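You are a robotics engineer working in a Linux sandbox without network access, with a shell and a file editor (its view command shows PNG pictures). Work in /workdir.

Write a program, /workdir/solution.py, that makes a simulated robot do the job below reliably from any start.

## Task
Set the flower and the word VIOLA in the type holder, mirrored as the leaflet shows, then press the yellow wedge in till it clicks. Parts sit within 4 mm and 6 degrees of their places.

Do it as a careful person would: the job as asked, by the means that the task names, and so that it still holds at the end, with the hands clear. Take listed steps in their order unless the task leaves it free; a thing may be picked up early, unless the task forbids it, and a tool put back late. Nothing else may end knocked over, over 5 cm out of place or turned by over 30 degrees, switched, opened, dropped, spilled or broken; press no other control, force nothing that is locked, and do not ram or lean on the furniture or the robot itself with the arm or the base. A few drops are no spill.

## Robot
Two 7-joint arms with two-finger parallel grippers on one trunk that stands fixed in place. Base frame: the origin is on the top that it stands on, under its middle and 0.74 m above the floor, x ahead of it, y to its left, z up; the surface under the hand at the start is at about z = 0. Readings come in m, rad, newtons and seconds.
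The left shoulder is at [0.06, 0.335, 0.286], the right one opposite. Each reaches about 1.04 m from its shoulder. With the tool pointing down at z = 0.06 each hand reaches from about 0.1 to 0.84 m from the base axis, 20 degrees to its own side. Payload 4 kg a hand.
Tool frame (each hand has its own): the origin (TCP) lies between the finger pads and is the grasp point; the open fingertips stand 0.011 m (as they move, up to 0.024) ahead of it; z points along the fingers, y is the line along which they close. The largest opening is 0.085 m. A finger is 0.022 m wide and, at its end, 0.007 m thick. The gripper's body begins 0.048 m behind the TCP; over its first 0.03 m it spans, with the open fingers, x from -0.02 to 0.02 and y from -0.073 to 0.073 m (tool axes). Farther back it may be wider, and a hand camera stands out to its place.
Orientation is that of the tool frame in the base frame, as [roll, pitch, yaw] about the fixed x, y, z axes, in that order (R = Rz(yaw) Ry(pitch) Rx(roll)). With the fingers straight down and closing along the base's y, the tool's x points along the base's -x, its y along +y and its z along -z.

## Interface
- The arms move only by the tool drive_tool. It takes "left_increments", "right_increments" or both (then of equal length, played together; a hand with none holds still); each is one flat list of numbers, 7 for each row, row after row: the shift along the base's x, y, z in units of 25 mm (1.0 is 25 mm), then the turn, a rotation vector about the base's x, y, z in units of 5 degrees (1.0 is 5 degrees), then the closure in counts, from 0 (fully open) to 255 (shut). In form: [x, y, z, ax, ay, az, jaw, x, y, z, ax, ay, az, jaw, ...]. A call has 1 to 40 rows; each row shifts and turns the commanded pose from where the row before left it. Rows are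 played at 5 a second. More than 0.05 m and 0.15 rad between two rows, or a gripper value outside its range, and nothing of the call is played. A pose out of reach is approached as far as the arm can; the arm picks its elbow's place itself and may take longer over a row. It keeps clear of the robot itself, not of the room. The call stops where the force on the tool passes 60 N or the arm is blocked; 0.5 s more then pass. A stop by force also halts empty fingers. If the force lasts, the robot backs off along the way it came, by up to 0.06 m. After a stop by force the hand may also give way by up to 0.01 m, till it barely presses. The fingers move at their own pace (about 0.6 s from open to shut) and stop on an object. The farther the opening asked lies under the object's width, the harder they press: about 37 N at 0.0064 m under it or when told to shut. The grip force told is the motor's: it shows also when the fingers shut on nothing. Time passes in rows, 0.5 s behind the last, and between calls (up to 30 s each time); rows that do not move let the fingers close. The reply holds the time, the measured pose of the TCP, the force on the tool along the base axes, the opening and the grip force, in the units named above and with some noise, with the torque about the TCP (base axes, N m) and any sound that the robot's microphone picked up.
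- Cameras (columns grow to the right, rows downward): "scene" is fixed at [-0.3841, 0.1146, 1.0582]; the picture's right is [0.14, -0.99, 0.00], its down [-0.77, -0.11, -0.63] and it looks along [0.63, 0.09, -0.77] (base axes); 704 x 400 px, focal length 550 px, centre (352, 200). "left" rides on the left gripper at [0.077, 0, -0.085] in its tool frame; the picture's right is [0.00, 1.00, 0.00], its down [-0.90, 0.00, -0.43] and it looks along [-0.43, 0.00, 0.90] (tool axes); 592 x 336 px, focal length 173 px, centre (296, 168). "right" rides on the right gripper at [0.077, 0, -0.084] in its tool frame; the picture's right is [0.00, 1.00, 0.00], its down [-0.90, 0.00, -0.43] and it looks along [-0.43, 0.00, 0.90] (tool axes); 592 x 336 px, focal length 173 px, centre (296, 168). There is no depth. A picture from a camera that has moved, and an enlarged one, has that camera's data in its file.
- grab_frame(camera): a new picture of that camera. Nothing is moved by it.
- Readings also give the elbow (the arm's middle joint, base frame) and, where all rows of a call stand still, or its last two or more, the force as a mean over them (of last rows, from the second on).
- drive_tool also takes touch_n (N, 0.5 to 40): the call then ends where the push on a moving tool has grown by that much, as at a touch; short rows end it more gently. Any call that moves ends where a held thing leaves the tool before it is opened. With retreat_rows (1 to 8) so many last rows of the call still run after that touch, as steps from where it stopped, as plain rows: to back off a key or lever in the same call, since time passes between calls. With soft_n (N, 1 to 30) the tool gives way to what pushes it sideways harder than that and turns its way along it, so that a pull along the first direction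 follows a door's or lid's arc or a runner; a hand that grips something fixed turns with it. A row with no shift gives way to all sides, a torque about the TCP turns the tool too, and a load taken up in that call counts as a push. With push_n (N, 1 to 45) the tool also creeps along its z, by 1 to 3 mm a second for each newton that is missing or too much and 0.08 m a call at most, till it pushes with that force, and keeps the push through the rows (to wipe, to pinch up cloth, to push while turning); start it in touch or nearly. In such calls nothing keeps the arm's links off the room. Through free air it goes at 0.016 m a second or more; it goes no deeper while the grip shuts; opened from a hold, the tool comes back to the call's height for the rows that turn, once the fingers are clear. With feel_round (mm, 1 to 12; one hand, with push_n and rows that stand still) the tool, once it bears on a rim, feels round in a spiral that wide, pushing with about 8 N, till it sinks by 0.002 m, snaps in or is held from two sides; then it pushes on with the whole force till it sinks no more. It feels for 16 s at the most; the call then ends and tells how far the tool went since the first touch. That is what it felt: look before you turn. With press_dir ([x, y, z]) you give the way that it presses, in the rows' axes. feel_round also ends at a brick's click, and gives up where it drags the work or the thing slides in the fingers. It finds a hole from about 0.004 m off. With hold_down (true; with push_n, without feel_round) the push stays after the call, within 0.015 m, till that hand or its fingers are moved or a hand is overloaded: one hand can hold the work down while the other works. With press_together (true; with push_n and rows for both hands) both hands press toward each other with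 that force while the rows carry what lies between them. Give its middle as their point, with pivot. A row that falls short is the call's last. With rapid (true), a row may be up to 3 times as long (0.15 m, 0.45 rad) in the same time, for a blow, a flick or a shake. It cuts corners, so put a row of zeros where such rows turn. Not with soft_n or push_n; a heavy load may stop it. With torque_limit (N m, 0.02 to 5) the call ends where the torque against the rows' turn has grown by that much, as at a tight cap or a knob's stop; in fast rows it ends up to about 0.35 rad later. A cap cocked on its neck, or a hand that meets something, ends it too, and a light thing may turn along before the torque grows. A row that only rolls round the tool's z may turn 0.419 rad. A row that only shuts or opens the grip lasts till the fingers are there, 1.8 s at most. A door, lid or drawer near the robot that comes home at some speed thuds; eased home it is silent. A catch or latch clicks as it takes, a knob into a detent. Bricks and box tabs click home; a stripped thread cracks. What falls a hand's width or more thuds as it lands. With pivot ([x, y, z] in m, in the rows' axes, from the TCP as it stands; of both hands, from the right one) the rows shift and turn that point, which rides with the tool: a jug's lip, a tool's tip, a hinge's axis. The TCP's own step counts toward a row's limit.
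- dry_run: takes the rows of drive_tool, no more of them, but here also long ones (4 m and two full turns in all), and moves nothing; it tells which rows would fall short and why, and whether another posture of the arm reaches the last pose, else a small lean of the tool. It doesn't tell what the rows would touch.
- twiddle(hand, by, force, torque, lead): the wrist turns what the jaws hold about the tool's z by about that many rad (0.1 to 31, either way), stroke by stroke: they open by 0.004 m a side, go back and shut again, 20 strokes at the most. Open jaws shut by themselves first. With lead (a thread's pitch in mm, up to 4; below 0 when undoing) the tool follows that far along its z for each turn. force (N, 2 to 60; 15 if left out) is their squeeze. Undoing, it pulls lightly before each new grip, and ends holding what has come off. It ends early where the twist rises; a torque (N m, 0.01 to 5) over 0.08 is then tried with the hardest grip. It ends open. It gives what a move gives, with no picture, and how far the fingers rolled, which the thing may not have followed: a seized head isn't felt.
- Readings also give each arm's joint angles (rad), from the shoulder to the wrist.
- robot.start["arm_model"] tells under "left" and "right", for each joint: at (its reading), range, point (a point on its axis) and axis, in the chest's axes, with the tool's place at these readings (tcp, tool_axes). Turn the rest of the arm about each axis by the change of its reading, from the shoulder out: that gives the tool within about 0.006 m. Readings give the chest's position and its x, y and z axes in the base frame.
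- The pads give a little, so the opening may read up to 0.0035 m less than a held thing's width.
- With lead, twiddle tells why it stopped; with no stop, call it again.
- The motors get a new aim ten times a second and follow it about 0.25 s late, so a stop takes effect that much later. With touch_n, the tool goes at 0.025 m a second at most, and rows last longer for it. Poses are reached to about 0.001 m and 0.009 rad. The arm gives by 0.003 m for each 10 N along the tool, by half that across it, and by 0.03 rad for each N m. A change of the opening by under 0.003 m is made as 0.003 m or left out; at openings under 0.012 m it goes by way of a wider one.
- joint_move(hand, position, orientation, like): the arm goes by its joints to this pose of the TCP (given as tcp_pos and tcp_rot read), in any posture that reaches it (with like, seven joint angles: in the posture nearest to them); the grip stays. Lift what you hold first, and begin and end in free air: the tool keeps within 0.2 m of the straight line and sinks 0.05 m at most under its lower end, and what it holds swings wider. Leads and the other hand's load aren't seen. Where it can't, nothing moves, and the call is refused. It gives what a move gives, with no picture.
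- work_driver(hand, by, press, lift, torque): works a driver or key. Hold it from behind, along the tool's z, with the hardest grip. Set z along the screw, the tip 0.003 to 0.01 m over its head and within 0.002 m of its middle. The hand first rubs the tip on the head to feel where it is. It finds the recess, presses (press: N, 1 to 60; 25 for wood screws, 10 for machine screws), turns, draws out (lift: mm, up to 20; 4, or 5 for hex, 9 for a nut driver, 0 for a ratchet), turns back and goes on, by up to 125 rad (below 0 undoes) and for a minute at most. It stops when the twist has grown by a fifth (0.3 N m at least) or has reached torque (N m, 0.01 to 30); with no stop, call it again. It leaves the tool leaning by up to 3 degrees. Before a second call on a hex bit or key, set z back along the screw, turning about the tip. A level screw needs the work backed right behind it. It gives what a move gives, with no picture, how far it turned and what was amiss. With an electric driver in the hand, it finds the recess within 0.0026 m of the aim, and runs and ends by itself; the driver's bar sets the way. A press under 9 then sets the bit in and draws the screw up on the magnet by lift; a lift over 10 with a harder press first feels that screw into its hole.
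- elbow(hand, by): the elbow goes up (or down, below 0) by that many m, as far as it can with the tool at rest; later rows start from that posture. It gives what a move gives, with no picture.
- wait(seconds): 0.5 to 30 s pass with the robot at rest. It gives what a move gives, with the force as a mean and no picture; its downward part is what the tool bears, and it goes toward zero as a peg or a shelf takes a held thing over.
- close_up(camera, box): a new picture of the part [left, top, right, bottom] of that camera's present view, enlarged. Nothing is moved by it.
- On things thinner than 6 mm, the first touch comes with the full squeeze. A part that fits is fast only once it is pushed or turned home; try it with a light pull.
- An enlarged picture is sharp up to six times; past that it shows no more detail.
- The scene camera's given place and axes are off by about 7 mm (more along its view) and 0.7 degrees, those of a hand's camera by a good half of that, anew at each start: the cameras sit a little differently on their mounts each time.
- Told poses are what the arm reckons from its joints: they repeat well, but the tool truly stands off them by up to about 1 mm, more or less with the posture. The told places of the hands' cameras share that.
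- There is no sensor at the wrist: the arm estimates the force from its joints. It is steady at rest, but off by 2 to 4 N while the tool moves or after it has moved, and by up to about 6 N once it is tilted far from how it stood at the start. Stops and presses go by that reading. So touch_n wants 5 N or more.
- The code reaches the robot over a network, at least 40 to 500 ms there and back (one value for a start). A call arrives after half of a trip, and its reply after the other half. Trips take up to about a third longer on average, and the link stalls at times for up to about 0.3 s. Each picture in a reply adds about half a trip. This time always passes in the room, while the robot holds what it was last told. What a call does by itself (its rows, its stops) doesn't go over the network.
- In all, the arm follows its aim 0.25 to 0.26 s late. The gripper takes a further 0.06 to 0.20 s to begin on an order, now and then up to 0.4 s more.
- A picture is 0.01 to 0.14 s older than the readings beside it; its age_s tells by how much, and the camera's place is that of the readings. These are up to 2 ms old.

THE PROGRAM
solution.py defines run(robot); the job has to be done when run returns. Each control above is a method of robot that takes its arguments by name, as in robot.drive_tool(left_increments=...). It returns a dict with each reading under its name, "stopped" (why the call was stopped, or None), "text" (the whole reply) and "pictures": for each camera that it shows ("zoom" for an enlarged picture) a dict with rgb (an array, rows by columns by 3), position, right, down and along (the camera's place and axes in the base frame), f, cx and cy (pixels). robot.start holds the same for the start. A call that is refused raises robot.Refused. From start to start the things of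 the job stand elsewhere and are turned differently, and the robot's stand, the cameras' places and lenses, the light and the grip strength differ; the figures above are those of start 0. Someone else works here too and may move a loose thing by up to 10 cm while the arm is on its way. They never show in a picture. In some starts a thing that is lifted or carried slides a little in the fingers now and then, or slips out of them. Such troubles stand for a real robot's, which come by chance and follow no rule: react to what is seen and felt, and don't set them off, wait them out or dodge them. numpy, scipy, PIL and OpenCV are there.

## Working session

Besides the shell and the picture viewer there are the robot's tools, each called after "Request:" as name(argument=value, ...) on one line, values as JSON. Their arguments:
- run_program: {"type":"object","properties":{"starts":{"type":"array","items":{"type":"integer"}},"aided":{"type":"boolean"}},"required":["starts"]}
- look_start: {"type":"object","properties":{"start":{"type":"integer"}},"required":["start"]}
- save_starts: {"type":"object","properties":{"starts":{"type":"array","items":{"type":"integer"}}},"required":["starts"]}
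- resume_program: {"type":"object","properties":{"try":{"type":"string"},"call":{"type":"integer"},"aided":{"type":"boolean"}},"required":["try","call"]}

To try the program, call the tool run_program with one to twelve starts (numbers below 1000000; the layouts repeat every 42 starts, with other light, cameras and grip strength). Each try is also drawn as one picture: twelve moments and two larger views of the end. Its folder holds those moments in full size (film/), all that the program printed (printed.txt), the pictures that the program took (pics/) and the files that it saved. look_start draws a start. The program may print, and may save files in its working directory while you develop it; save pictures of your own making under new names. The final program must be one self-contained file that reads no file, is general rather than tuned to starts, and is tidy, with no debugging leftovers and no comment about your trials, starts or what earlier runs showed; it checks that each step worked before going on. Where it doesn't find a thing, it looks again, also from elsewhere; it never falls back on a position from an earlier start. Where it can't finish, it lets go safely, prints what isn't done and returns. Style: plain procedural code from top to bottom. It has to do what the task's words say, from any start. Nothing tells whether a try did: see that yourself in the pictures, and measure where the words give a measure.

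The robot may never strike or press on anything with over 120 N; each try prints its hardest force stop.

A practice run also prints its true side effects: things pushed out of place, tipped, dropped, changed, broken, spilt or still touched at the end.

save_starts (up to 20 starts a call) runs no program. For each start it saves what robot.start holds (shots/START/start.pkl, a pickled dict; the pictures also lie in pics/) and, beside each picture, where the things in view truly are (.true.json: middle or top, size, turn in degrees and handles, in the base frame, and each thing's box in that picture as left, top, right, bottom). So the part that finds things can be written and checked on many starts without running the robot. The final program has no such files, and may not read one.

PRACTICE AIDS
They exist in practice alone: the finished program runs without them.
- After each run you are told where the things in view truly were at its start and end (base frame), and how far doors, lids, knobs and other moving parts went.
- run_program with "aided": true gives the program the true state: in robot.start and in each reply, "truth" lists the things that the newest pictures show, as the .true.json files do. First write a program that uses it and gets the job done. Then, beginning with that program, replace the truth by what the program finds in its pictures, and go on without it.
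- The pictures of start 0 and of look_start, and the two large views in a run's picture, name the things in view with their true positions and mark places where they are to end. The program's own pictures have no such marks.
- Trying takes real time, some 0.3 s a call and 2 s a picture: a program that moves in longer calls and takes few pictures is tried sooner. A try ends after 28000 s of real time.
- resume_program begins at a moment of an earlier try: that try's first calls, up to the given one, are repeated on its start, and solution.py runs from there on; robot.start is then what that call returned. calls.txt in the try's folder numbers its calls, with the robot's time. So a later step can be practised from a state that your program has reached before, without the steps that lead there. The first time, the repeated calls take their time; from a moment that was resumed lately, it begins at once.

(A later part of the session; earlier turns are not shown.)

View /workdir/m.png

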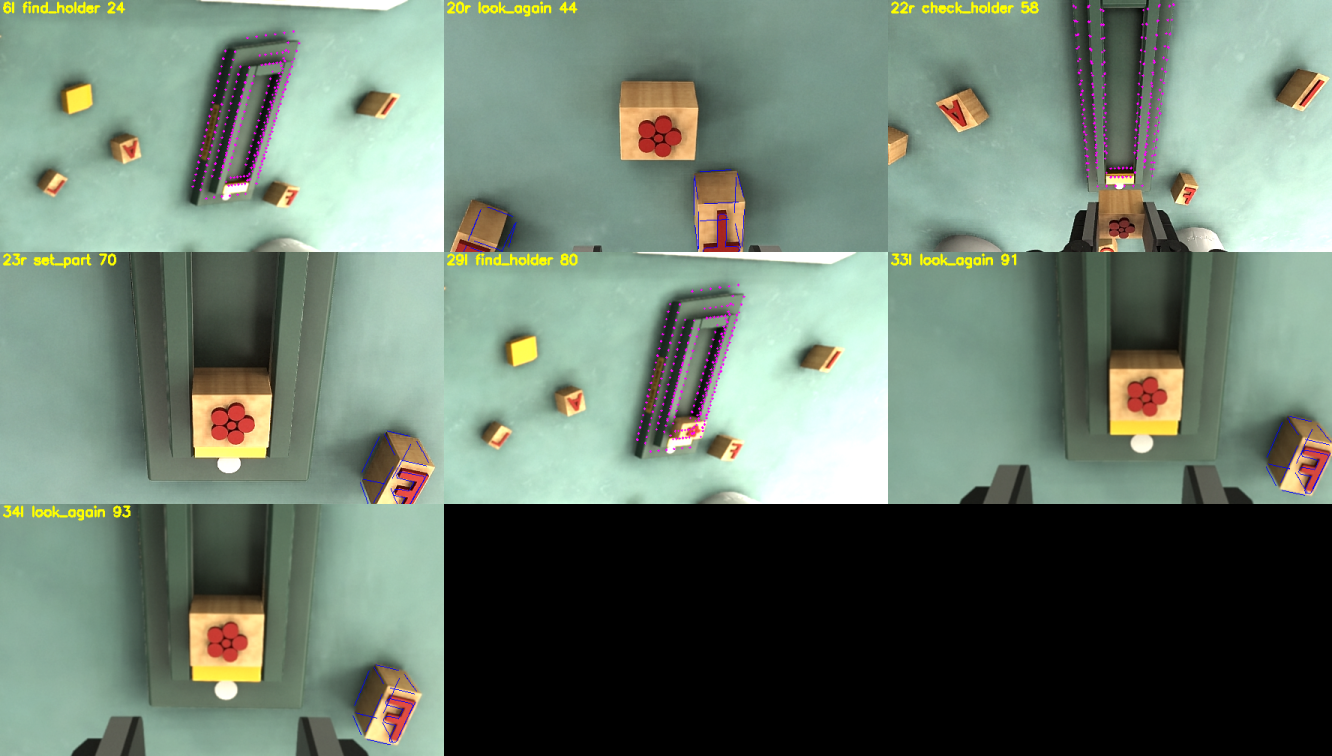

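```bash
cd /workdir && ls && wc -l src/* && cat build.sh && cat src/a_head.py src/b_arm.py
```

```text
a.txt
b.txt
build.sh
calib.py
calib2.py
chk.py
dev.py
ed.py
explib.py
kin.py
kin0.py
lg.sh
m.png
m2.png
o1.txt
o2.txt
padfit.py
pics
plane.py
runs
shots
sm.py
solution.py
src
start0
t1.py
t10.py
t2.py
t20.py
t3.py
t4.py
t5.py
t6.py
t7.py
t8.py
t9.py
tmp
tools.py
v1.py
v10.py
v11.py
v12.py
v2.py
v3.py
v4.py
v5.py
v6.py
v7.py
v8.py
v9.py
  139 src/a_head.py
  241 src/b_arm.py
  119 src/c_cam.py
   54 src/d_room.py
  144 src/e_parts.py
   83 src/f_holder.py
  119 src/g_search.py
  150 src/h_plan.py
  263 src/i_work.py
   15 src/x_survey.py
   81 src/z_dev.py
 1408 total
#!/bin/bash
cd /workdir && python - "$@" <<'P'
import glob,sys
s='\n\n\n'.join(open(f).read().strip('\n') for f in sorted(glob.glob('src/[a-w]_*.py')))+'\n'
if sys.argv[1:]!=['final']: s+=open('src/z_dev.py').read()
else: s=''.join(l for l in s.splitlines(True) if 'JOB.share' not in l)
open('solution.py','w').write(s); compile(s,'s','exec'); print(len(s.splitlines()),'lines')
P
"""Sets the flower and the word VIOLA in the type holder, mirrored, and locks the line with the wedge.

The hand cameras are calibrated on their own finger pads and survey the table. Then one part after
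the other is taken, measured in the hand, lowered into the channel and slid up to its neighbour.
A part that cannot go there in one move (it lies on its side, as the wedge does, or no grip suits
both places) is first set down on a free spot of the table and taken again.

Poses are 4 x 4 matrices and lengths are in metres. The holder's x points to its white dot and its
y to the top of the letters. A part's frame lies in the middle of its body and, once the part is
set, has the holder's axes.
"""
from functools import lru_cache
from itertools import product
from types import SimpleNamespace

import cv2
import numpy as np
from scipy import ndimage
from scipy.spatial import ConvexHull
from scipy.spatial.transform import Rotation

MM, DEG = 0.001, np.pi / 180
UP = np.array([0.0, 0.0, 1.0])

# The parts: the line from the white dot on, the sizes (with the spare letters), the raised faces.
LINE = ('flower', 'V', 'I', 'O', 'L', 'A', 'wedge')
WIDTHS = {'flower': 22, 'V': 21, 'I': 12, 'O': 23, 'L': 17, 'A': 21.5, 'T': 19, 'F': 16}
HALF = {name: np.array([width / 2, 14, 12]) * MM for name, width in WIDTHS.items()}
HALF['wedge'] = np.array([8, 14, 15]) * MM
REVERSIBLE = ('I', 'O', 'wedge')
RELIEF, STROKE, BEVEL = 3 * MM, 3.5 * MM, 0.25 * MM
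FACES = {
    'flower': [[(5.6 * np.sin(a) + 1.2 * np.sin(b), 5.6 * np.cos(a) + 1.2 * np.cos(b))
                for b in np.arange(5) * 90 * DEG] + [(0, 0)] for a in np.arange(5) * 72 * DEG],
    'V': [[(-6.3, 9), (0, -9.2), (6.3, 9)]],
    'I': [[(0, -9), (0, 9)]],
    'O': [[(7.7 * np.cos(a), 8.65 * np.sin(a)) for a in np.arange(17) * 22.5 * DEG]],
    'L': [[(4.7, 9), (4.7, -8.6), (-5, -8.6)]],
    'A': [[(-6.5, -9), (0, 9.2), (6.5, -9)], [(-4, -4.1), (4, -4.1)]],
    'T': [[(-6, 8.6), (6, 8.6)], [(0, 8.6), (0, -9)]],
    'F': [[(4.2, -9), (4.2, 8.6), (-4.6, 8.6)], [(4.2, 0), (-2.3, 0)]],
    'wedge': [],
}

# The holder: the channel's floor, the top of its walls, the face of its brass stop.
FLOOR, RIM, STOP = 16 * MM, 27 * MM, 67 * MM

# The robot. Balls (x, y, z, radius in the tool frame) wrap the gripper; a finger's y counts from its pad.
HANDS = ('left', 'right')
OPEN, TIP, PAD = 85.1 * MM, 23.5 * MM, 11 * MM
FINGER_BALLS = np.array([(x, y, z, r) for x in (-7, 0, 7) for y, z, r in ((3.5, 19, 5), (5, 11, 6), (6, 2, 7))]
                        + [(0, 6, -10, 13), (0, 13, -24, 17), (0, 22, -48, 21), (0, 30, -73, 22)]) * MM
BODY_BALLS = np.array([(0, 0, -72, 32), (81, 0, -99, 20), (55, 0, -115, 12), (-40, 0, -100, 26), (56, 22, -150, 26),
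                       (56, -22, -150, 26)] + [(0, 0, z, 42) for z in (-115, -150, -190, -230, -270)]) * MM
PARK = np.array([0, -0.3, 0, 1.2, 0, 1.7, 0])
LOOKOUTS = np.array([[0, -0.1, 0, 1.35, 0, 1.9, 0], [0.7, -0.1, 0, 1.7, 0, 1.7, 0], [-0.5, -0.2, 0, 1.7, 0, 1.8, 0],
                     [0.5, 0.1, 0, 1.6, 0, 2.0, 1.5], [0.3, -0.2, 0, 1.9, 0, 1.6, -1.5]])
MOUNT = np.array([[0, -0.9026, -0.4305, 0.077], [1, 0, 0, 0], [0, -0.4305, 0.9026, -0.085], [0, 0, 0, 1]])

# Handling: the height of the look before each descent, the height from which that goes straight down,
# the play of the open jaws, and the gap left to the neighbour when a block is lowered.
HOVER, PLUNGE, PLAY, STANDOFF = 80 * MM, 33 * MM, 9 * MM, 6 * MM

# The map of the room, the heights of what stands in it, and how far at least the leaflet leans back.
CELL, CORNER, CELLS = 0.01, np.array([-1.0, -1.5]), (240, 300)
LOW_THINGS, TALL_THINGS, LEAN = 0.066, 0.28, 0.45

# What a pixel can show, and how well that (columns) suits what should be there (rows).
TABLE, WOOD, RED, YELLOW, OTHER = range(5)
WARM = (WOOD, RED, YELLOW)
LIKENESS = np.array([[1, 0, -1, 0, 0.5], [0, 1, -0.5, 0, 0.5], [-5, -9, 10, -9, 0.5], [0, 0.5, -1, 1, 0.5]])

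JOB = SimpleNamespace()


class Trouble(Exception):
    """The job cannot go on."""


# ---------------------------------------------------------------- geometry

def about(axis, angle):
    """Rotation matrices about the x, y or z axis (0, 1, 2), for one angle or an array of them."""
    cos, sin = np.cos(angle), np.sin(angle)
    matrix = np.zeros(np.shape(angle) + (3, 3))
    i, j = (axis + 1) % 3, (axis + 2) % 3
    matrix[..., axis, axis], matrix[..., i, i], matrix[..., j, j] = 1, cos, cos
    matrix[..., i, j], matrix[..., j, i] = -sin, sin
    return matrix


def pose_of(rotation=np.eye(3), position=(0, 0, 0)):
    pose = np.zeros(np.broadcast_shapes(np.shape(rotation)[:-2], np.shape(position)[:-1]) + (4, 4))
    pose[..., :3, :3], pose[..., :3, 3], pose[..., 3, 3] = rotation, position, 1
    return pose


def twist(offset):
    """The pose of a shift and a rotation vector, given as six numbers."""
    return pose_of(Rotation.from_rotvec(offset[3:]).as_matrix(), offset[:3])


def shifted(pose, shift):
    return pose_of(pose[:3, :3], pose[:3, 3] + shift)


def apply(pose, points):
    return points @ pose[..., :3, :3].swapaxes(-1, -2) + pose[..., None, :3, 3]


def between(first, second):
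    """The second pose as seen from the first."""
    return np.linalg.inv(first) @ second


def apart(first, second):
    """The distance and the angle between two poses."""
    change = between(first, second)
    return np.linalg.norm(change[:3, 3]), Rotation.from_matrix(change[:3, :3]).magnitude()


def grid(*axes):
    return np.stack(np.meshgrid(*axes, indexing='ij'), -1)


def solid(pose, half, rounding=0.0):
    """A box with rounded edges; with a half size of zero across, it is a rod or a ball."""
    return np.linalg.inv(pose), np.array(half, float), rounding


def gaps_to(solids, points):
    """The distance from each point to the nearest of the solids."""
    nearest = np.full(points.shape[:-1], np.inf)
    for inverse, half, rounding in solids:
        outside = np.maximum(np.abs(apply(inverse, points)) - half, 0)
        nearest = np.minimum(nearest, np.linalg.norm(outside, axis=-1) - rounding)
    return nearest


# ---------------------------------------------------------------- the arms

def read_arm(model, chest):
    """An arm's joints as they lie when it points straight up, their senses and their ranges."""
    points, axes = np.vstack([model['point'], model['tcp']]), np.array(model['axis'], float)
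    for i in range(7):
        back = Rotation.from_rotvec(-axes[i] * model['at'][i]).as_matrix()
        points[i + 1:] = (points[i + 1:] - points[i]) @ back.T + points[i]
        axes[i + 1:] = axes[i + 1:] @ back.T
    return SimpleNamespace(points=points + chest, sense=np.sign(axes.sum(1)), range=np.array(model['range']))


def link_frames(hand, joints):
    """For each posture, the frames of the seven joints and of the tool."""
    arm = JOB.arms[hand]
    angles = np.atleast_2d(joints) * arm.sense
    rotation, position, frames = np.eye(3), arm.points[0], []
    for i in range(7):
        rotation = rotation @ about(1 if i % 2 else 2, angles[:, i])
        frames.append(pose_of(rotation, position))
        position = position + rotation @ (arm.points[i + 1] - arm.points[i])
    return np.stack(frames + [pose_of(rotation @ about(2, np.pi), position)], 1)


def settle(hand, joints, goal):
    """Bend each posture as little as is needed to put the tool at the goal; also tells which got there."""
    for _ in range(3):
        frames = link_frames(hand, joints)
        axes = np.stack([frames[:, i, :3, 1 if i % 2 else 2] for i in range(7)], 1) * JOB.arms[hand].sense[:, None]
        slopes = np.concatenate([np.cross(axes, frames[:, 7:, :3, 3] - frames[:, :7, :3, 3]), 0.3 * axes], 2)
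        turn = 0.5 * np.cross(frames[:, 7, :3, :3], goal[:3, :3], axis=-2).sum(-1)
        miss = np.concatenate([goal[:3, 3] - frames[:, 7, :3, 3], 0.3 * turn], 1)
        square = slopes.transpose(0, 2, 1) @ slopes + 1e-4 * np.eye(6)
        joints = joints + (slopes @ np.linalg.solve(square, miss[..., None]))[..., 0]
    return joints, np.linalg.norm(miss, axis=1) < 3 * MM


def joint_room(hand, joints):
    """How far each posture is from the nearest end of a joint."""
    ends = JOB.arms[hand].range
    return np.minimum(joints - ends[:, 0], ends[:, 1] - joints).min(1)


def ball_joint_angles(rotation, side):
    """The turns about z, y and z that make up each rotation, with the middle one to the given side."""
    return np.column_stack([np.arctan2(side * rotation[:, 1, 2], side * rotation[:, 0, 2]),
                            side * np.arccos(np.clip(rotation[:, 2, 2], -1, 1)),
                            np.arctan2(side * rotation[:, 2, 1], -side * rotation[:, 2, 0])])


def postures(hand, goal):
    """The postures that put the tool at the goal, with the elbow swung round in steps."""
    arm = JOB.arms[hand]
    upper, fore, last = np.diff(arm.points[1::2, 2])
    span = goal[:3, 3] - last * goal[:3, 2] - [*arm.points[0, :2], arm.points[1, 2]]
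    reach = np.linalg.norm(span)
    if not upper - fore < reach < upper + fore - 0.01:
        return np.zeros((0, 7))
    bend = np.arccos((reach ** 2 - upper ** 2 - fore ** 2) / (2 * upper * fore))
    lift = np.arctan2(fore * np.sin(bend), upper + fore * np.cos(bend))
    shoulder = (about(2, np.arctan2(span[1], span[0])) @ about(1, np.arccos(span[2] / reach))
                @ about(2, np.arange(-84, 85, 12) * DEG) @ about(1, -lift))
    wrist = (shoulder @ about(1, bend)).transpose(0, 2, 1) @ goal[:3, :3] @ about(2, np.pi)
    joints = np.vstack([np.column_stack([ball_joint_angles(shoulder, a), np.full(len(shoulder), bend),
                                         ball_joint_angles(wrist, b)]) for a, b in product((1, -1), (1, -1))])
    joints, there = settle(hand, joints * arm.sense, goal)
    return joints[there & (joint_room(hand, joints) > 0.04)]


def tool_balls(gap):
    fingers = FINGER_BALLS + [0, gap / 2, 0, 0]
    return np.vstack([fingers, fingers * [1, -1, 1, 1], BODY_BALLS])


def rod(start, end, radius):
    along = np.subtract(end, start)
    rotation = Rotation.align_vectors([along], [UP])[0].as_matrix()
    return solid(pose_of(rotation, start + along / 2), (0, 0, np.linalg.norm(along) / 2), radius)


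def robot_solids(other, joints):
    """What an arm has to keep clear of: the mast, both arm bases and the other arm in this posture."""
    solids = [rod((0, 0, 0), (0, 0, 0.05), 0.047), solid(pose_of(position=(-0.02, 0, 0.097)), (0.09, 0.026, 0.009)),
              rod((-0.005, 0, 0.1), (-0.2, 0, 1), 0.02)]
    for arm in JOB.arms.values():
        shoulder = np.array([*arm.points[0, :2], arm.points[1, 2]])
        solids += [rod(shoulder * [1, 1, 0], shoulder, 0.048), solid(pose_of(position=shoulder), (0, 0, 0), 0.07)]
    corners = link_frames(other, joints)[0, 1::2, :3, 3]
    return solids + [rod(*corners[i:i + 2], radius) for i, radius in enumerate((0.07, 0.07, 0.1))]


def on_map(layer, points):
    cells = np.clip(((points[..., :2] - CORNER) / CELL).astype(int), 0, np.array(CELLS) - 1)
    return layer[cells[..., 0], cells[..., 1]]


def clearance(hand, joints, gap, floor, robot):
    """For each posture, the room left round the arm beyond the safety margins; below 0 it is not safe."""
    frames, balls = link_frames(hand, joints), tool_balls(gap)
    shoulder, elbow, wrist = (frames[:, i, None, :3, 3] for i in (1, 3, 5))
    steps = np.linspace(0.25, 1, 4)[:, None]
    tool = apply(frames[:, 7], balls[:, :3])
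    centres = np.concatenate([shoulder + (elbow - shoulder) * steps[1:], elbow + (wrist - elbow) * steps, tool], 1)
    radii = np.concatenate([[0.065, 0.07, 0.09, 0.07, 0.06, 0.055, 0.06], balls[:, 3]])
    heights = centres[..., 2] - radii
    upper_arm = [solid(frames[:, 2], (0, 0, 0.21), 0.05)]
    feet = centres - LEAN * np.minimum(centres[..., 2:], TALL_THINGS) * JOB.back
    to_tall = np.maximum(on_map(JOB.to_tall, centres), on_map(JOB.to_tall, feet) / np.hypot(1, LEAN))
    return np.min([(gaps_to(robot, centres) - radii).min(1) - 0.006,
                   (gaps_to(upper_arm, tool) - balls[:, 3]).min(1) - 0.006,
                   (on_map(JOB.to_wall, centres) - radii).min(1) - 0.01,
                   np.maximum(to_tall - radii, heights - TALL_THINGS).min(1) - 0.005,
                   heights.min(1) - floor], 0)


def route(hand, goal, attempt):
    """Postures to pass through on the way to a goal posture, or None; each attempt gives another way."""
    def room(joints):
        return clearance(hand, joints, gap_of(hand), LOW_THINGS, robot)

    def free(first, last):
        way = room(np.linspace(first, last, int(np.abs(last - first).max() / 0.04) + 2))
        return way.min() >= min(way[0], way[-1], 0) - 3 * MM

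    start, robot = joints_of(hand), robot_solids(other_hand(hand), joints_of(other_hand(hand)))
    if room(goal) < min(room(PARK), 0) - 3 * MM:
        return None
    if attempt == 0 and free(start, goal):
        return [goal]
    middle, random = (start + goal) / 2, np.random.default_rng(attempt)
    vias = middle + random.uniform(0, 0.9, (600, 1)) * (PARK - middle + random.normal(0, 0.7, (600, 7)))
    vias = vias[(joint_room(hand, vias) > 0.1) & (room(vias) > 0.02)]
    firsts, lasts = [], []
    for via in vias[np.argsort(np.linalg.norm(vias - start, axis=1) + np.linalg.norm(vias - goal, axis=1))]:
        from_start, to_goal = free(start, via), free(via, goal)
        if from_start and to_goal:
            return [via, goal]
        firsts, lasts = firsts + [via] * int(from_start), lasts + [via] * int(to_goal)
    return next(([first, last, goal] for first, last in product(firsts[:15], lasts[:15]) if free(first, last)), None)


# ---------------------------------------------------------------- moving

def other_hand(hand):
    return HANDS[1 - HANDS.index(hand)]


def joints_of(hand):
    return np.array(JOB.reading[hand + '_joint angles'])


def gap_of(hand):
    return JOB.reading[hand + '_finger_gap']


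def tool_pose(hand):
    return pose_of(Rotation.from_euler('xyz', JOB.reading[hand + '_tcp_rot']).as_matrix(), JOB.reading[hand + '_tcp_pos'])


def note_move(hand, reply, goal):
    """Keep the readings after a move, and the pose that the next rows start from; tells how far the goal still is."""
    JOB.reading = reply
    JOB.clicked |= 'snap' in reply['text'] or 'heard: click' in reply['text']
    miss = apart(tool_pose(hand), goal)[0]
    JOB.aims[hand] = tool_pose(hand) if reply['stopped'] or miss > 4 * MM else goal
    return miss


def rows_to(hand, goal, step):
    """The rows of drive_tool for a straight move to the goal."""
    now = JOB.aims[hand]
    shift, turn = goal[:3, 3] - now[:3, 3], Rotation.from_matrix(goal[:3, :3] @ now[:3, :3].T).as_rotvec()
    count = int(max(min(np.linalg.norm(shift) / step, 35), np.linalg.norm(turn) / 0.1)) + 1
    return np.r_[shift / count / 0.025, turn / count / (5 * DEG), JOB.closure[hand]].tolist() * count


def drive(hand, goal, step=0.02, **options):
    """Move the tool straight to the goal; tells how far from it the tool stopped."""
    return note_move(hand, JOB.robot.drive_tool(**{hand + '_increments': rows_to(hand, goal, step)}, **options), goal)


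def in_reach(hand, goal):
    return 'fall short' not in JOB.robot.dry_run(**{hand + '_increments': rows_to(hand, goal, 0.02)})['text']


def set_jaws(hand, gap):
    closure = round(255 * (1 - gap / OPEN))
    if closure != JOB.closure[hand]:
        JOB.closure[hand] = closure
        note_move(hand, JOB.robot.drive_tool(**{hand + '_increments': [0, 0, 0, 0, 0, 0, closure]}), JOB.aims[hand])


def follow(hand, way):
    """Take the arm through some postures, in hops short enough to stay on the checked way."""
    for via in way:
        start = joints_of(hand)
        hops = int(np.abs((via - start) * [1, 1, 1, 1, 1, 1, 0.6]).max()) + 1
        for joints in np.linspace(start, via, hops + 1)[1:]:
            pose = link_frames(hand, joints)[0, 7]
            reply = JOB.robot.joint_move(hand=hand, position=pose[:3, 3].tolist(), like=joints.tolist(),
                                         orientation=Rotation.from_matrix(pose[:3, :3]).as_euler('xyz').tolist())
            if note_move(hand, reply, pose) > 0.01 or reply['stopped']:
                return False
    return True


def travel(hand, goal):
    """Take the arm to a goal posture, by another way if one is refused; tells whether it got there."""
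    if np.abs(joints_of(hand) - goal).max() < 0.03:
        return True
    for way in filter(None, (route(hand, goal, attempt) for attempt in range(4))):
        try:
            return follow(hand, way)
        except JOB.robot.Refused:
            continue
    return False


def rise(hand, height):
    """Lift the tool straight up until it is at least so high."""
    now = JOB.aims[hand]
    if now[2, 3] < height - 2 * MM:
        drive(hand, shifted(now, (height - now[2, 3]) * UP))


def above(pose):
    """Where the tool waits over a pose: straight above it, unless that is too near to the mast."""
    outward = pose[:3, 3] * [1, 1, 0]
    return shifted(pose, HOVER * UP + outward * max(0.125 / np.linalg.norm(outward) - 1, 0))


def retreat(hand, low):
    rise(hand, low[2, 3] + PLUNGE)
    drive(hand, above(low))


def park(hand):
    rise(hand, 0.1)
    return travel(hand, PARK)
```

```bash
cd /workdir && cat src/c_cam.py src/d_room.py src/e_parts.py
```

```text
# ---------------------------------------------------------------- the cameras

def look(hand, box=None):
    """A picture of a hand's camera, whole or enlarged, with the poses of the camera and of the tool."""
    if box is None:
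        picture = JOB.robot.grab_frame(camera=hand)['pictures'][hand]
    else:
        picture = JOB.robot.close_up(camera=hand, box=[round(float(edge)) for edge in box])['pictures']['zoom']
    axes = np.column_stack([picture['right'], picture['down'], picture['along']])
    tool = pose_of(Rotation.from_matrix(axes @ MOUNT[:3, :3].T).as_matrix(), JOB.reading[hand + '_tcp_pos'])
    return SimpleNamespace(hand=hand, rgb=picture['rgb'], tool=tool, pose=tool @ JOB.mounts[hand], f=picture['f'],
                           centre=np.array([picture['cx'], picture['cy']]))


def look_at(hand, point, width):
    """A picture enlarged so that it spans about this width at the point."""
    lens = JOB.robot.start['pictures'][hand]
    size = np.array(lens['rgb'].shape[1::-1])
    seen = apply(np.linalg.inv(tool_pose(hand) @ JOB.mounts[hand]), point)[0]
    half = size / 2 * np.clip(lens['f'] * width * np.linalg.norm(seen) / seen[2] ** 2 / size[0], 1 / 6, 1)
    middle = np.clip([lens['cx'], lens['cy']] + lens['f'] * seen[:2] / seen[2], half, size - half)
    return look(hand, [*(middle - half), *(middle + half)])


def project(view, points):
    seen = (points - view.pose[:3, 3]) @ view.pose[:3, :3]
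    return view.centre + view.f * seen[..., :2] / np.maximum(seen[..., 2:], 1e-3)


def on_plane(view, pixel, point, normal=UP):
    """Where the ray through a pixel meets the plane through a point."""
    eye, ray = view.pose[:3, 3], view.pose[:3, :3] @ np.append(pixel - view.centre, view.f)
    return eye + ray * ((point - eye) @ normal) / (ray @ normal)


def pixel_size(view, point):
    return (point - view.pose[:3, 3]) @ view.pose[:3, 2] / view.f


def sample(image, pixels):
    """The image's values at these pixels, and 0 outside it."""
    values = [ndimage.map_coordinates(layer, [pixels[..., 1] - 0.5, pixels[..., 0] - 0.5], order=1)
              for layer in np.atleast_3d(np.float32(image)).transpose(2, 0, 1)]
    return np.stack(values, -1) if image.ndim == 3 else values[0]


def pieces(start, end, count):
    """An edge cut into short pieces, without its very ends."""
    points = start + np.subtract(end, start) * np.linspace(0.14, 0.86, count + 1)[:, None]
    return np.stack([points[:-1], points[1:]], 1)


def normals_of(ends):
    along = ends[..., 1, :] - ends[..., 0, :]
    return along[..., ::-1] * [-1, 1] / (np.linalg.norm(along, axis=-1, keepdims=True) + 1e-9)


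def best_on_edges(view, edges, poses, blur, handicaps=0):
    """Of many poses, the one that lays the edges best on the picture's."""
    image = cv2.GaussianBlur(np.sqrt(np.float32(view.rgb)), (0, 0), blur)
    ends = project(view, apply(poses, edges.reshape(-1, 3))).reshape(len(poses), -1, 2, 2)
    middles, normals = ends.mean(2), normals_of(ends)
    slopes = sum(sample(cv2.Sobel(image, -1, 1 - i, i), middles) * normals[..., i, None] for i in (0, 1))
    return poses[(np.minimum(np.linalg.norm(slopes, axis=2) * blur / 5, 1).sum(1) - handicaps).argmax()]


def find_edges(view, ends, reach):
    """For each piece of an edge, the strongest edge of the picture beside it, and how clear that is."""
    normals, across = normals_of(ends), np.arange(-reach - 2.5, reach + 2.6, 0.5)
    pixels = np.linspace(ends[:, 0], ends[:, 1], 12, axis=1)[:, :, None] + normals[:, None, None] * across[:, None]
    inside = ((pixels > 1) & (pixels < np.array(view.rgb.shape[1::-1]) - 1)).all((1, 2, 3))
    profile = sample(np.sqrt(np.float32(view.rgb)), pixels).mean(1)
    slope = np.linalg.norm(ndimage.gaussian_filter1d(profile, 2, axis=1, order=1), axis=2)
    peak = slope[:, 5:-5].argmax(1) + 5
    before, top, after = (slope[np.arange(len(ends)), peak + i] for i in (-1, 0, 1))
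    clear = inside & (top >= before) & (top >= after) & (top > 0.04)
    offset = across[peak] + np.where(clear, 0.25 * (before - after) / (before - 2 * top + after - 1e-9), 0)
    return ends.mean(1) + normals * offset[:, None], normals, clear * np.minimum(top / 0.2, 1), inside


def fit_edges(view, edges, pose, spread, reach):
    """Move a pose, within its spread (shift and turn, own axes), till the edges lie on the picture's.

    The edges are sought up to reach (pixels) away. Also tells what share of those in view were found.
    """
    offset, middles, spread = np.zeros(6), edges.mean(1), np.maximum(spread, 1e-6)
    for reach in np.geomspace(max(reach, 2), 2, 5):
        found, normals, clear, inside = find_edges(view, project(view, apply(pose @ twist(offset), edges)), reach)
        for _ in range(3):
            trials = pose @ np.array([twist(offset + change) for change in 1e-5 * np.eye(7, 6, -1)])
            misses = ((project(view, apply(trials, middles)) - found) * normals).sum(2)
            miss, slopes = misses[0], (misses[1:] - misses[0]) / 1e-5
            weights = 4 * clear / (1 + (miss / (0.3 * reach)) ** 2)
            offset -= np.linalg.solve(slopes * weights @ slopes.T + np.diag(spread ** -2),
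                                      slopes @ (weights * miss) + offset / spread ** 2)
    return pose @ twist(offset), ((clear > 0) & (np.abs(miss) < 1.2)).sum() / max(inside.sum(), 1)


def pad_edges():
    """The edges of the open finger pads and of the palm, in the tool frame."""
    edges = [((11, 44.6, -25.4), (11, 44.6, 9.1), 5), ((11, 49.85, -25.4), (11, 49.85, 9.1), 5),
             ((11, 44.6, -25.4), (11, 49.85, -25.4), 1), ((11, 44.6, 9.06), (11, 49.85, 9.06), 1),
             ((-9.95, 42.6, -25.4), (-9.95, 42.6, 7), 5), ((-8, 42.6, 11.17), (8, 42.6, 11.17), 2),
             ((9.21, 9, -47.21), (9.21, 14.5, -47.21), 2)]
    one_side = np.concatenate([pieces(*edge) for edge in edges]) * MM
    return np.concatenate([one_side, one_side * [1, -1, 1]])


def calibrate(hand):
    """Find how a camera truly sits on its mount, from where it sees the open fingers."""
    view = look(hand, (160, 182, 432, 336))
    edges, steps = apply(np.linalg.inv(MOUNT), pad_edges()), np.arange(-12, 12.1, 0.8) * MM
    rough = best_on_edges(view, edges, view.pose @ pose_of(position=grid(steps, steps, steps).reshape(-1, 3)), 2)
    pose, share = fit_edges(view, edges, rough, np.array([4, 4, 4, 7, 7, 7]) * MM, 5)
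    if share > 0.7:
        JOB.mounts[hand] = MOUNT @ between(pose, view.pose)
    return share > 0.7


# ---------------------------------------------------------------- colours and the room

def chroma(view):
    """For each pixel, the logarithms of red over green and of green over blue."""
    logs = np.log(cv2.GaussianBlur(np.float32(view.rgb), (0, 0), 0.7) + 6)
    return logs[..., :2] - logs[..., 1:]


def learn_tint(view):
    """Take the table's colour in this camera from the stretch in front of the robot."""
    spots = grid(np.linspace(0.15, 0.4, 30), np.linspace(-0.25, 0.25, 50), [0])
    JOB.tints[view.hand] = np.median(sample(chroma(view), project(view, spots)).reshape(-1, 2), 0)


def materials(view):
    """For each pixel, what it shows, going by its colour beside the table's."""
    if not hasattr(view, 'materials'):
        red, yellow = (chroma(view) - JOB.tints[view.hand]).transpose(2, 0, 1)
        warm = (red + yellow > 0.5) & (view.rgb.max(2) > 20)
        view.materials = np.select([warm & (red - yellow > 0.7), warm & (yellow > 0.56), warm, np.hypot(red, yellow) < 0.16],
                                   [RED, YELLOW, WOOD, TABLE], OTHER)
    return view.materials


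def disc(radius):
    return cv2.getStructuringElement(cv2.MORPH_ELLIPSE, (2 * radius + 1, 2 * radius + 1))


def bare_table(view):
    """The wide stretches of table in a picture."""
    table = cv2.morphologyEx(np.uint8((materials(view) == TABLE) & (view.rgb[..., 1] > 30)), cv2.MORPH_OPEN, disc(2))
    _, labels, stats, _ = cv2.connectedComponentsWithStats(table)
    return table * (stats[labels, cv2.CC_STAT_AREA] > 5000)


def map_room(views):
    """Map how far each spot is from the table's edges, the walls, tall things and things of any kind.

    The table's edge nearest to the robot is open; the others count as walls. Wide patches where no
    view shows the table count as tall things.
    """
    cells = grid(*(CORNER[i] + (np.arange(CELLS[i]) + 0.5) * CELL for i in (0, 1)), [0])[:, :, 0]
    bare = np.any([sample(bare_table(view), project(view, cells)) > 0.5 for view in views], 0)
    corners = cv2.boxPoints(cv2.minAreaRect(np.float32(cells[bare][:, :2])))
    normals = normals_of(np.stack([corners, np.roll(corners, -1, 0)], 1))
    normals *= np.sign(((corners.mean(0) - corners) * normals).sum(1))[:, None]
    inside = ((cells[:, :, None, :2] - corners) * normals).sum(3)
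    front = on_map(inside, np.zeros(3)).argmin()
    JOB.back, JOB.to_edge, JOB.to_wall = np.append(normals[front], 0), inside.min(2), np.delete(inside, front, 2).min(2)
    feet = [solid(pose_of(position=arm.points[0] * [1, 1, 0]), (0, 0, 0), 0.12) for arm in JOB.arms.values()]
    hidden = np.uint8(~bare & (JOB.to_edge > 0) & (gaps_to(feet + [solid(pose_of(), (0, 0, 0), 0.12)], cells) > 0))
    tall = hidden & cv2.dilate(cv2.erode(hidden, disc(5)), disc(8))
    JOB.to_tall = ndimage.distance_transform_edt(tall == 0) * CELL
    JOB.to_thing = ndimage.distance_transform_edt(bare) * CELL
# ---------------------------------------------------------------- recognising the parts

@lru_cache(maxsize=None)
def model_of(name):
    """A part's corners, faces and edges, and the outlines of its raised face."""
    x, y, z = HALF[name]
    rings = [(5 * MM, 12.4 * MM, -z), (x, y, -8 * MM), (x, y, z)] if name == 'wedge' else [(x, y, -z), (x, y, z)]
    rings = np.array(rings)[:, None] * [(1, 1, 1), (-1, 1, 1), (-1, -1, 1), (1, -1, 1)]
    rings -= BEVEL * np.sign(rings)
    corners = rings.reshape(-1, 3)
    ends = [(ring[i - 1], ring[i]) for ring in rings for i in range(4)] + list(zip(corners, corners[4:]))
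    face = np.zeros((300, 300), np.uint8)
    for stroke in FACES[name]:
        cv2.polylines(face, [np.int32(np.array(stroke) * 10 + 150)], False, 1, round(STROKE / MM * 10))
    outlines = [(cv2.approxPolyDP(outline, 2, True)[:, 0] - 150) * 0.1 * MM
                for outline in cv2.findContours(face, cv2.RETR_LIST, cv2.CHAIN_APPROX_NONE)[0]]
    relief = [[np.column_stack([outline, np.full(len(outline), z + height)]) for outline in outlines]
              for height in (RELIEF / 3, RELIEF)]
    strokes = (np.argwhere(cv2.erode(face, disc(10)))[:, ::-1] - 150) * 0.1 * MM
    strokes = np.column_stack([strokes, np.full(len(strokes), z + RELIEF)])[::len(strokes) // 8 + 1]
    return SimpleNamespace(corners=corners, faces=ConvexHull(corners).equations, relief=relief, strokes=strokes,
                           points=np.vstack([corners, *relief[1]]),
                           edges=np.concatenate([pieces(a, b, int(np.linalg.norm(b - a) / (7 * MM)) + 1) for a, b in ends]))


def height_of(name, rotation):
    """How far a part's middle lies above its lowest point."""
    return -(model_of(name).points @ rotation[2]).min()


def part_solid(name, pose):
    relief = 0 if name == 'wedge' else RELIEF / 2
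    return solid(pose @ pose_of(position=relief * UP), HALF[name] + relief * UP)


def sketch(canvas, view, name, pose):
    """Draw the materials that a part would show; in the channel, the walls hide its foot."""
    def pixels(points):
        return np.int32((project(view, np.maximum(apply(pose, points), lowest)) - 0.5) * 16)

    in_channel = np.less(np.abs(between(JOB.holder, pose)[:2, 3]), (STOP, 5 * MM)).all()
    model, lowest = model_of(name), (-np.inf, -np.inf, RIM * in_channel)
    body = [([cv2.convexHull(pixels(model.corners))], YELLOW if name == 'wedge' else WOOD)]
    relief = [([pixels(outline) for outline in layer], RED) for layer in model.relief if layer]
    face_in_view = between(pose, view.pose)[2, 3] > HALF[name][2]
    for outlines, material in body + relief if face_in_view else relief + body:
        cv2.fillPoly(canvas, outlines, material, shift=4)
    return canvas


def known_parts():
    """The parts whose places are known, loose or set."""
    return [*JOB.places.items(), *((name, JOB.holder @ slot_of(name)) for name in JOB.set)]


def sketch_known(canvas, view):
    """Draw the brass stop and the known parts, the nearest last."""
    brass = apply(JOB.holder, grid((STOP, 80 * MM), (-15 * MM, 15 * MM), (FLOOR, RIM)).reshape(-1, 3))
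    cv2.fillPoly(canvas, [cv2.convexHull(np.int32(project(view, brass)))], YELLOW)
    for name, pose in sorted(known_parts(), key=lambda part: -apart(view.pose, part[1])[0]):
        if between(view.pose, pose)[2, 3] > 0.04:
            sketch(canvas, view, name, pose)
    return canvas


def matches(view, point, guesses, reach, grain):
    """Shift each guess (name, pose) across the line of sight till its colours suit the picture best.

    Gives (score, name, pose), the best first. What the known parts explain is no gain to a guess.
    """
    eye, margin = view.pose[:3, 3], int(reach / grain)
    rotation = Rotation.align_vectors([point - eye], [view.pose[:3, 2]])[0].as_matrix() @ view.pose[:3, :3]
    size = 2 * (int(0.028 / grain) + margin)
    patch = SimpleNamespace(pose=pose_of(rotation, eye), f=np.linalg.norm(point - eye) / grain, centre=np.full(2, size / 2))
    steps = (np.arange(size) + 0.5 - size / 2) * grain
    pixels = project(view, point + grid(steps, steps)[..., ::-1] @ rotation[:, :2].T) - 0.5
    seen = ndimage.map_coordinates(materials(view), [pixels[..., 1], pixels[..., 0]], order=0, cval=OTHER)
    behind = sketch_known(np.zeros((size, size), np.uint8), patch)
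    gains = np.float32(LIKENESS[1:, seen] - LIKENESS[behind, seen]).transpose(1, 2, 0) * grain ** 2
    found = []
    for name, pose in guesses:
        drawn = sketch(np.zeros_like(behind), patch, name, pose)[margin:size - margin, margin:size - margin]
        scores = cv2.matchTemplate(gains, np.eye(4, 3, -1, np.float32)[drawn], cv2.TM_CCORR)
        _, score, _, place = cv2.minMaxLoc(scores, disc(margin))
        found.append((score, name, shifted(pose, rotation[:, :2] @ (np.array(place) - margin) * grain)))
    return sorted(found, key=lambda match: -match[0])


def agreement(view, name, pose):
    """The share of a part's body, and of its raised face, that shows the right colour; the lesser of the two."""
    drawn, seen = sketch(np.zeros(view.rgb.shape[:2], np.uint8), view, name, pose), materials(view)
    return min(np.mean(seen[drawn == material] == material) for material in (WOOD, RED, YELLOW)
               if (drawn == material).sum() > 0.05 * np.count_nonzero(drawn)) if drawn.any() else 0


def in_sight(view, points, solids):
    """Which of the points are hidden neither by the solids nor by the known parts or the fingers."""
    pad = gap_of(view.hand) / 2 / MM
    gripper = [((0, pad + 8, 4), (11, 7, 19)), ((0, pad + 24, -40), (20, 22, 25)), ((0, 30, -90), (20, 30, 43))]
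    solids = solids + [solid(pose, HALF[name] - BEVEL) for name, pose in known_parts()] + [
        solid(view.tool @ pose_of(position=np.multiply(middle, (1, side, 1)) * MM), np.multiply(half, MM))
        for (middle, half), side in product(gripper, (-1, 1))]
    rays = view.pose[:3, 3] - points
    rays /= np.linalg.norm(rays, axis=1, keepdims=True)
    return gaps_to(solids, points[:, None] + rays[:, None] * np.arange(1, 110, 2)[:, None] * MM).min(1) > 0


def visible_edges(view, name, pose):
    """Those of a part's edges that the camera can see."""
    model = model_of(name)
    middles = model.edges.mean(1)
    nudged = middles + 1e-3 * (between(pose, view.pose)[:3, 3] - middles)
    outside = (nudged @ model.faces[:, :3].T + model.faces[:, 3]).max(1) > 0.01 * MM
    return model.edges[outside & in_sight(view, apply(pose, middles), holder_solids())]


def fit_part(view, name, pose, spread):
    """Lay a part's edges on the picture's."""
    edges = visible_edges(view, name, pose)
    if len(edges) < 4:
        return pose, 0
    return fit_edges(view, edges, pose, spread, 1.5 * MM / pixel_size(view, pose[:3, 3]))


def recognise(view, point, kinds, support):
    """Which of the kinds (name, resting turn) lies near the point at this height, and how: (score, name, pose)."""
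    def resting(name, rotation, through):
        return pose_of(rotation, on_plane(view, project(view, through), (support + height_of(name, rotation)) * UP))

    guesses = [(name, resting(name, rotation, point)) for name, rest in kinds
               for rotation in about(2, np.arange(0, 360, 10) * DEG) @ rest]
    best = []
    for _, name, pose in matches(view, point, guesses, 12 * MM, 0.7 * MM):
        if len(best) < 5 and all(name != old or apart(pose, where)[1] > 25 * DEG for old, where in best):
            best.append((name, resting(name, pose[:3, :3], pose[:3, 3])))
    fitted = []
    for name, pose in best:
        upward = np.abs(pose[2, :3])
        pose, share = fit_part(view, name, pose, np.r_[3 * MM * (1 - upward), 0.1 * upward])
        score = matches(view, best[0][1][:3, 3], [(name, pose)], 1 * MM, 0.25 * MM)[0][0]
        fitted.append((score + 200 * MM ** 2 * share, name, pose))
        JOB.share2 = getattr(JOB, 'share2', []) + [(round(score*1e6), round(float(share),2))]  # JOB.share
    JOB.share = fitted
    return max(fitted, key=lambda fit: fit[0])
```

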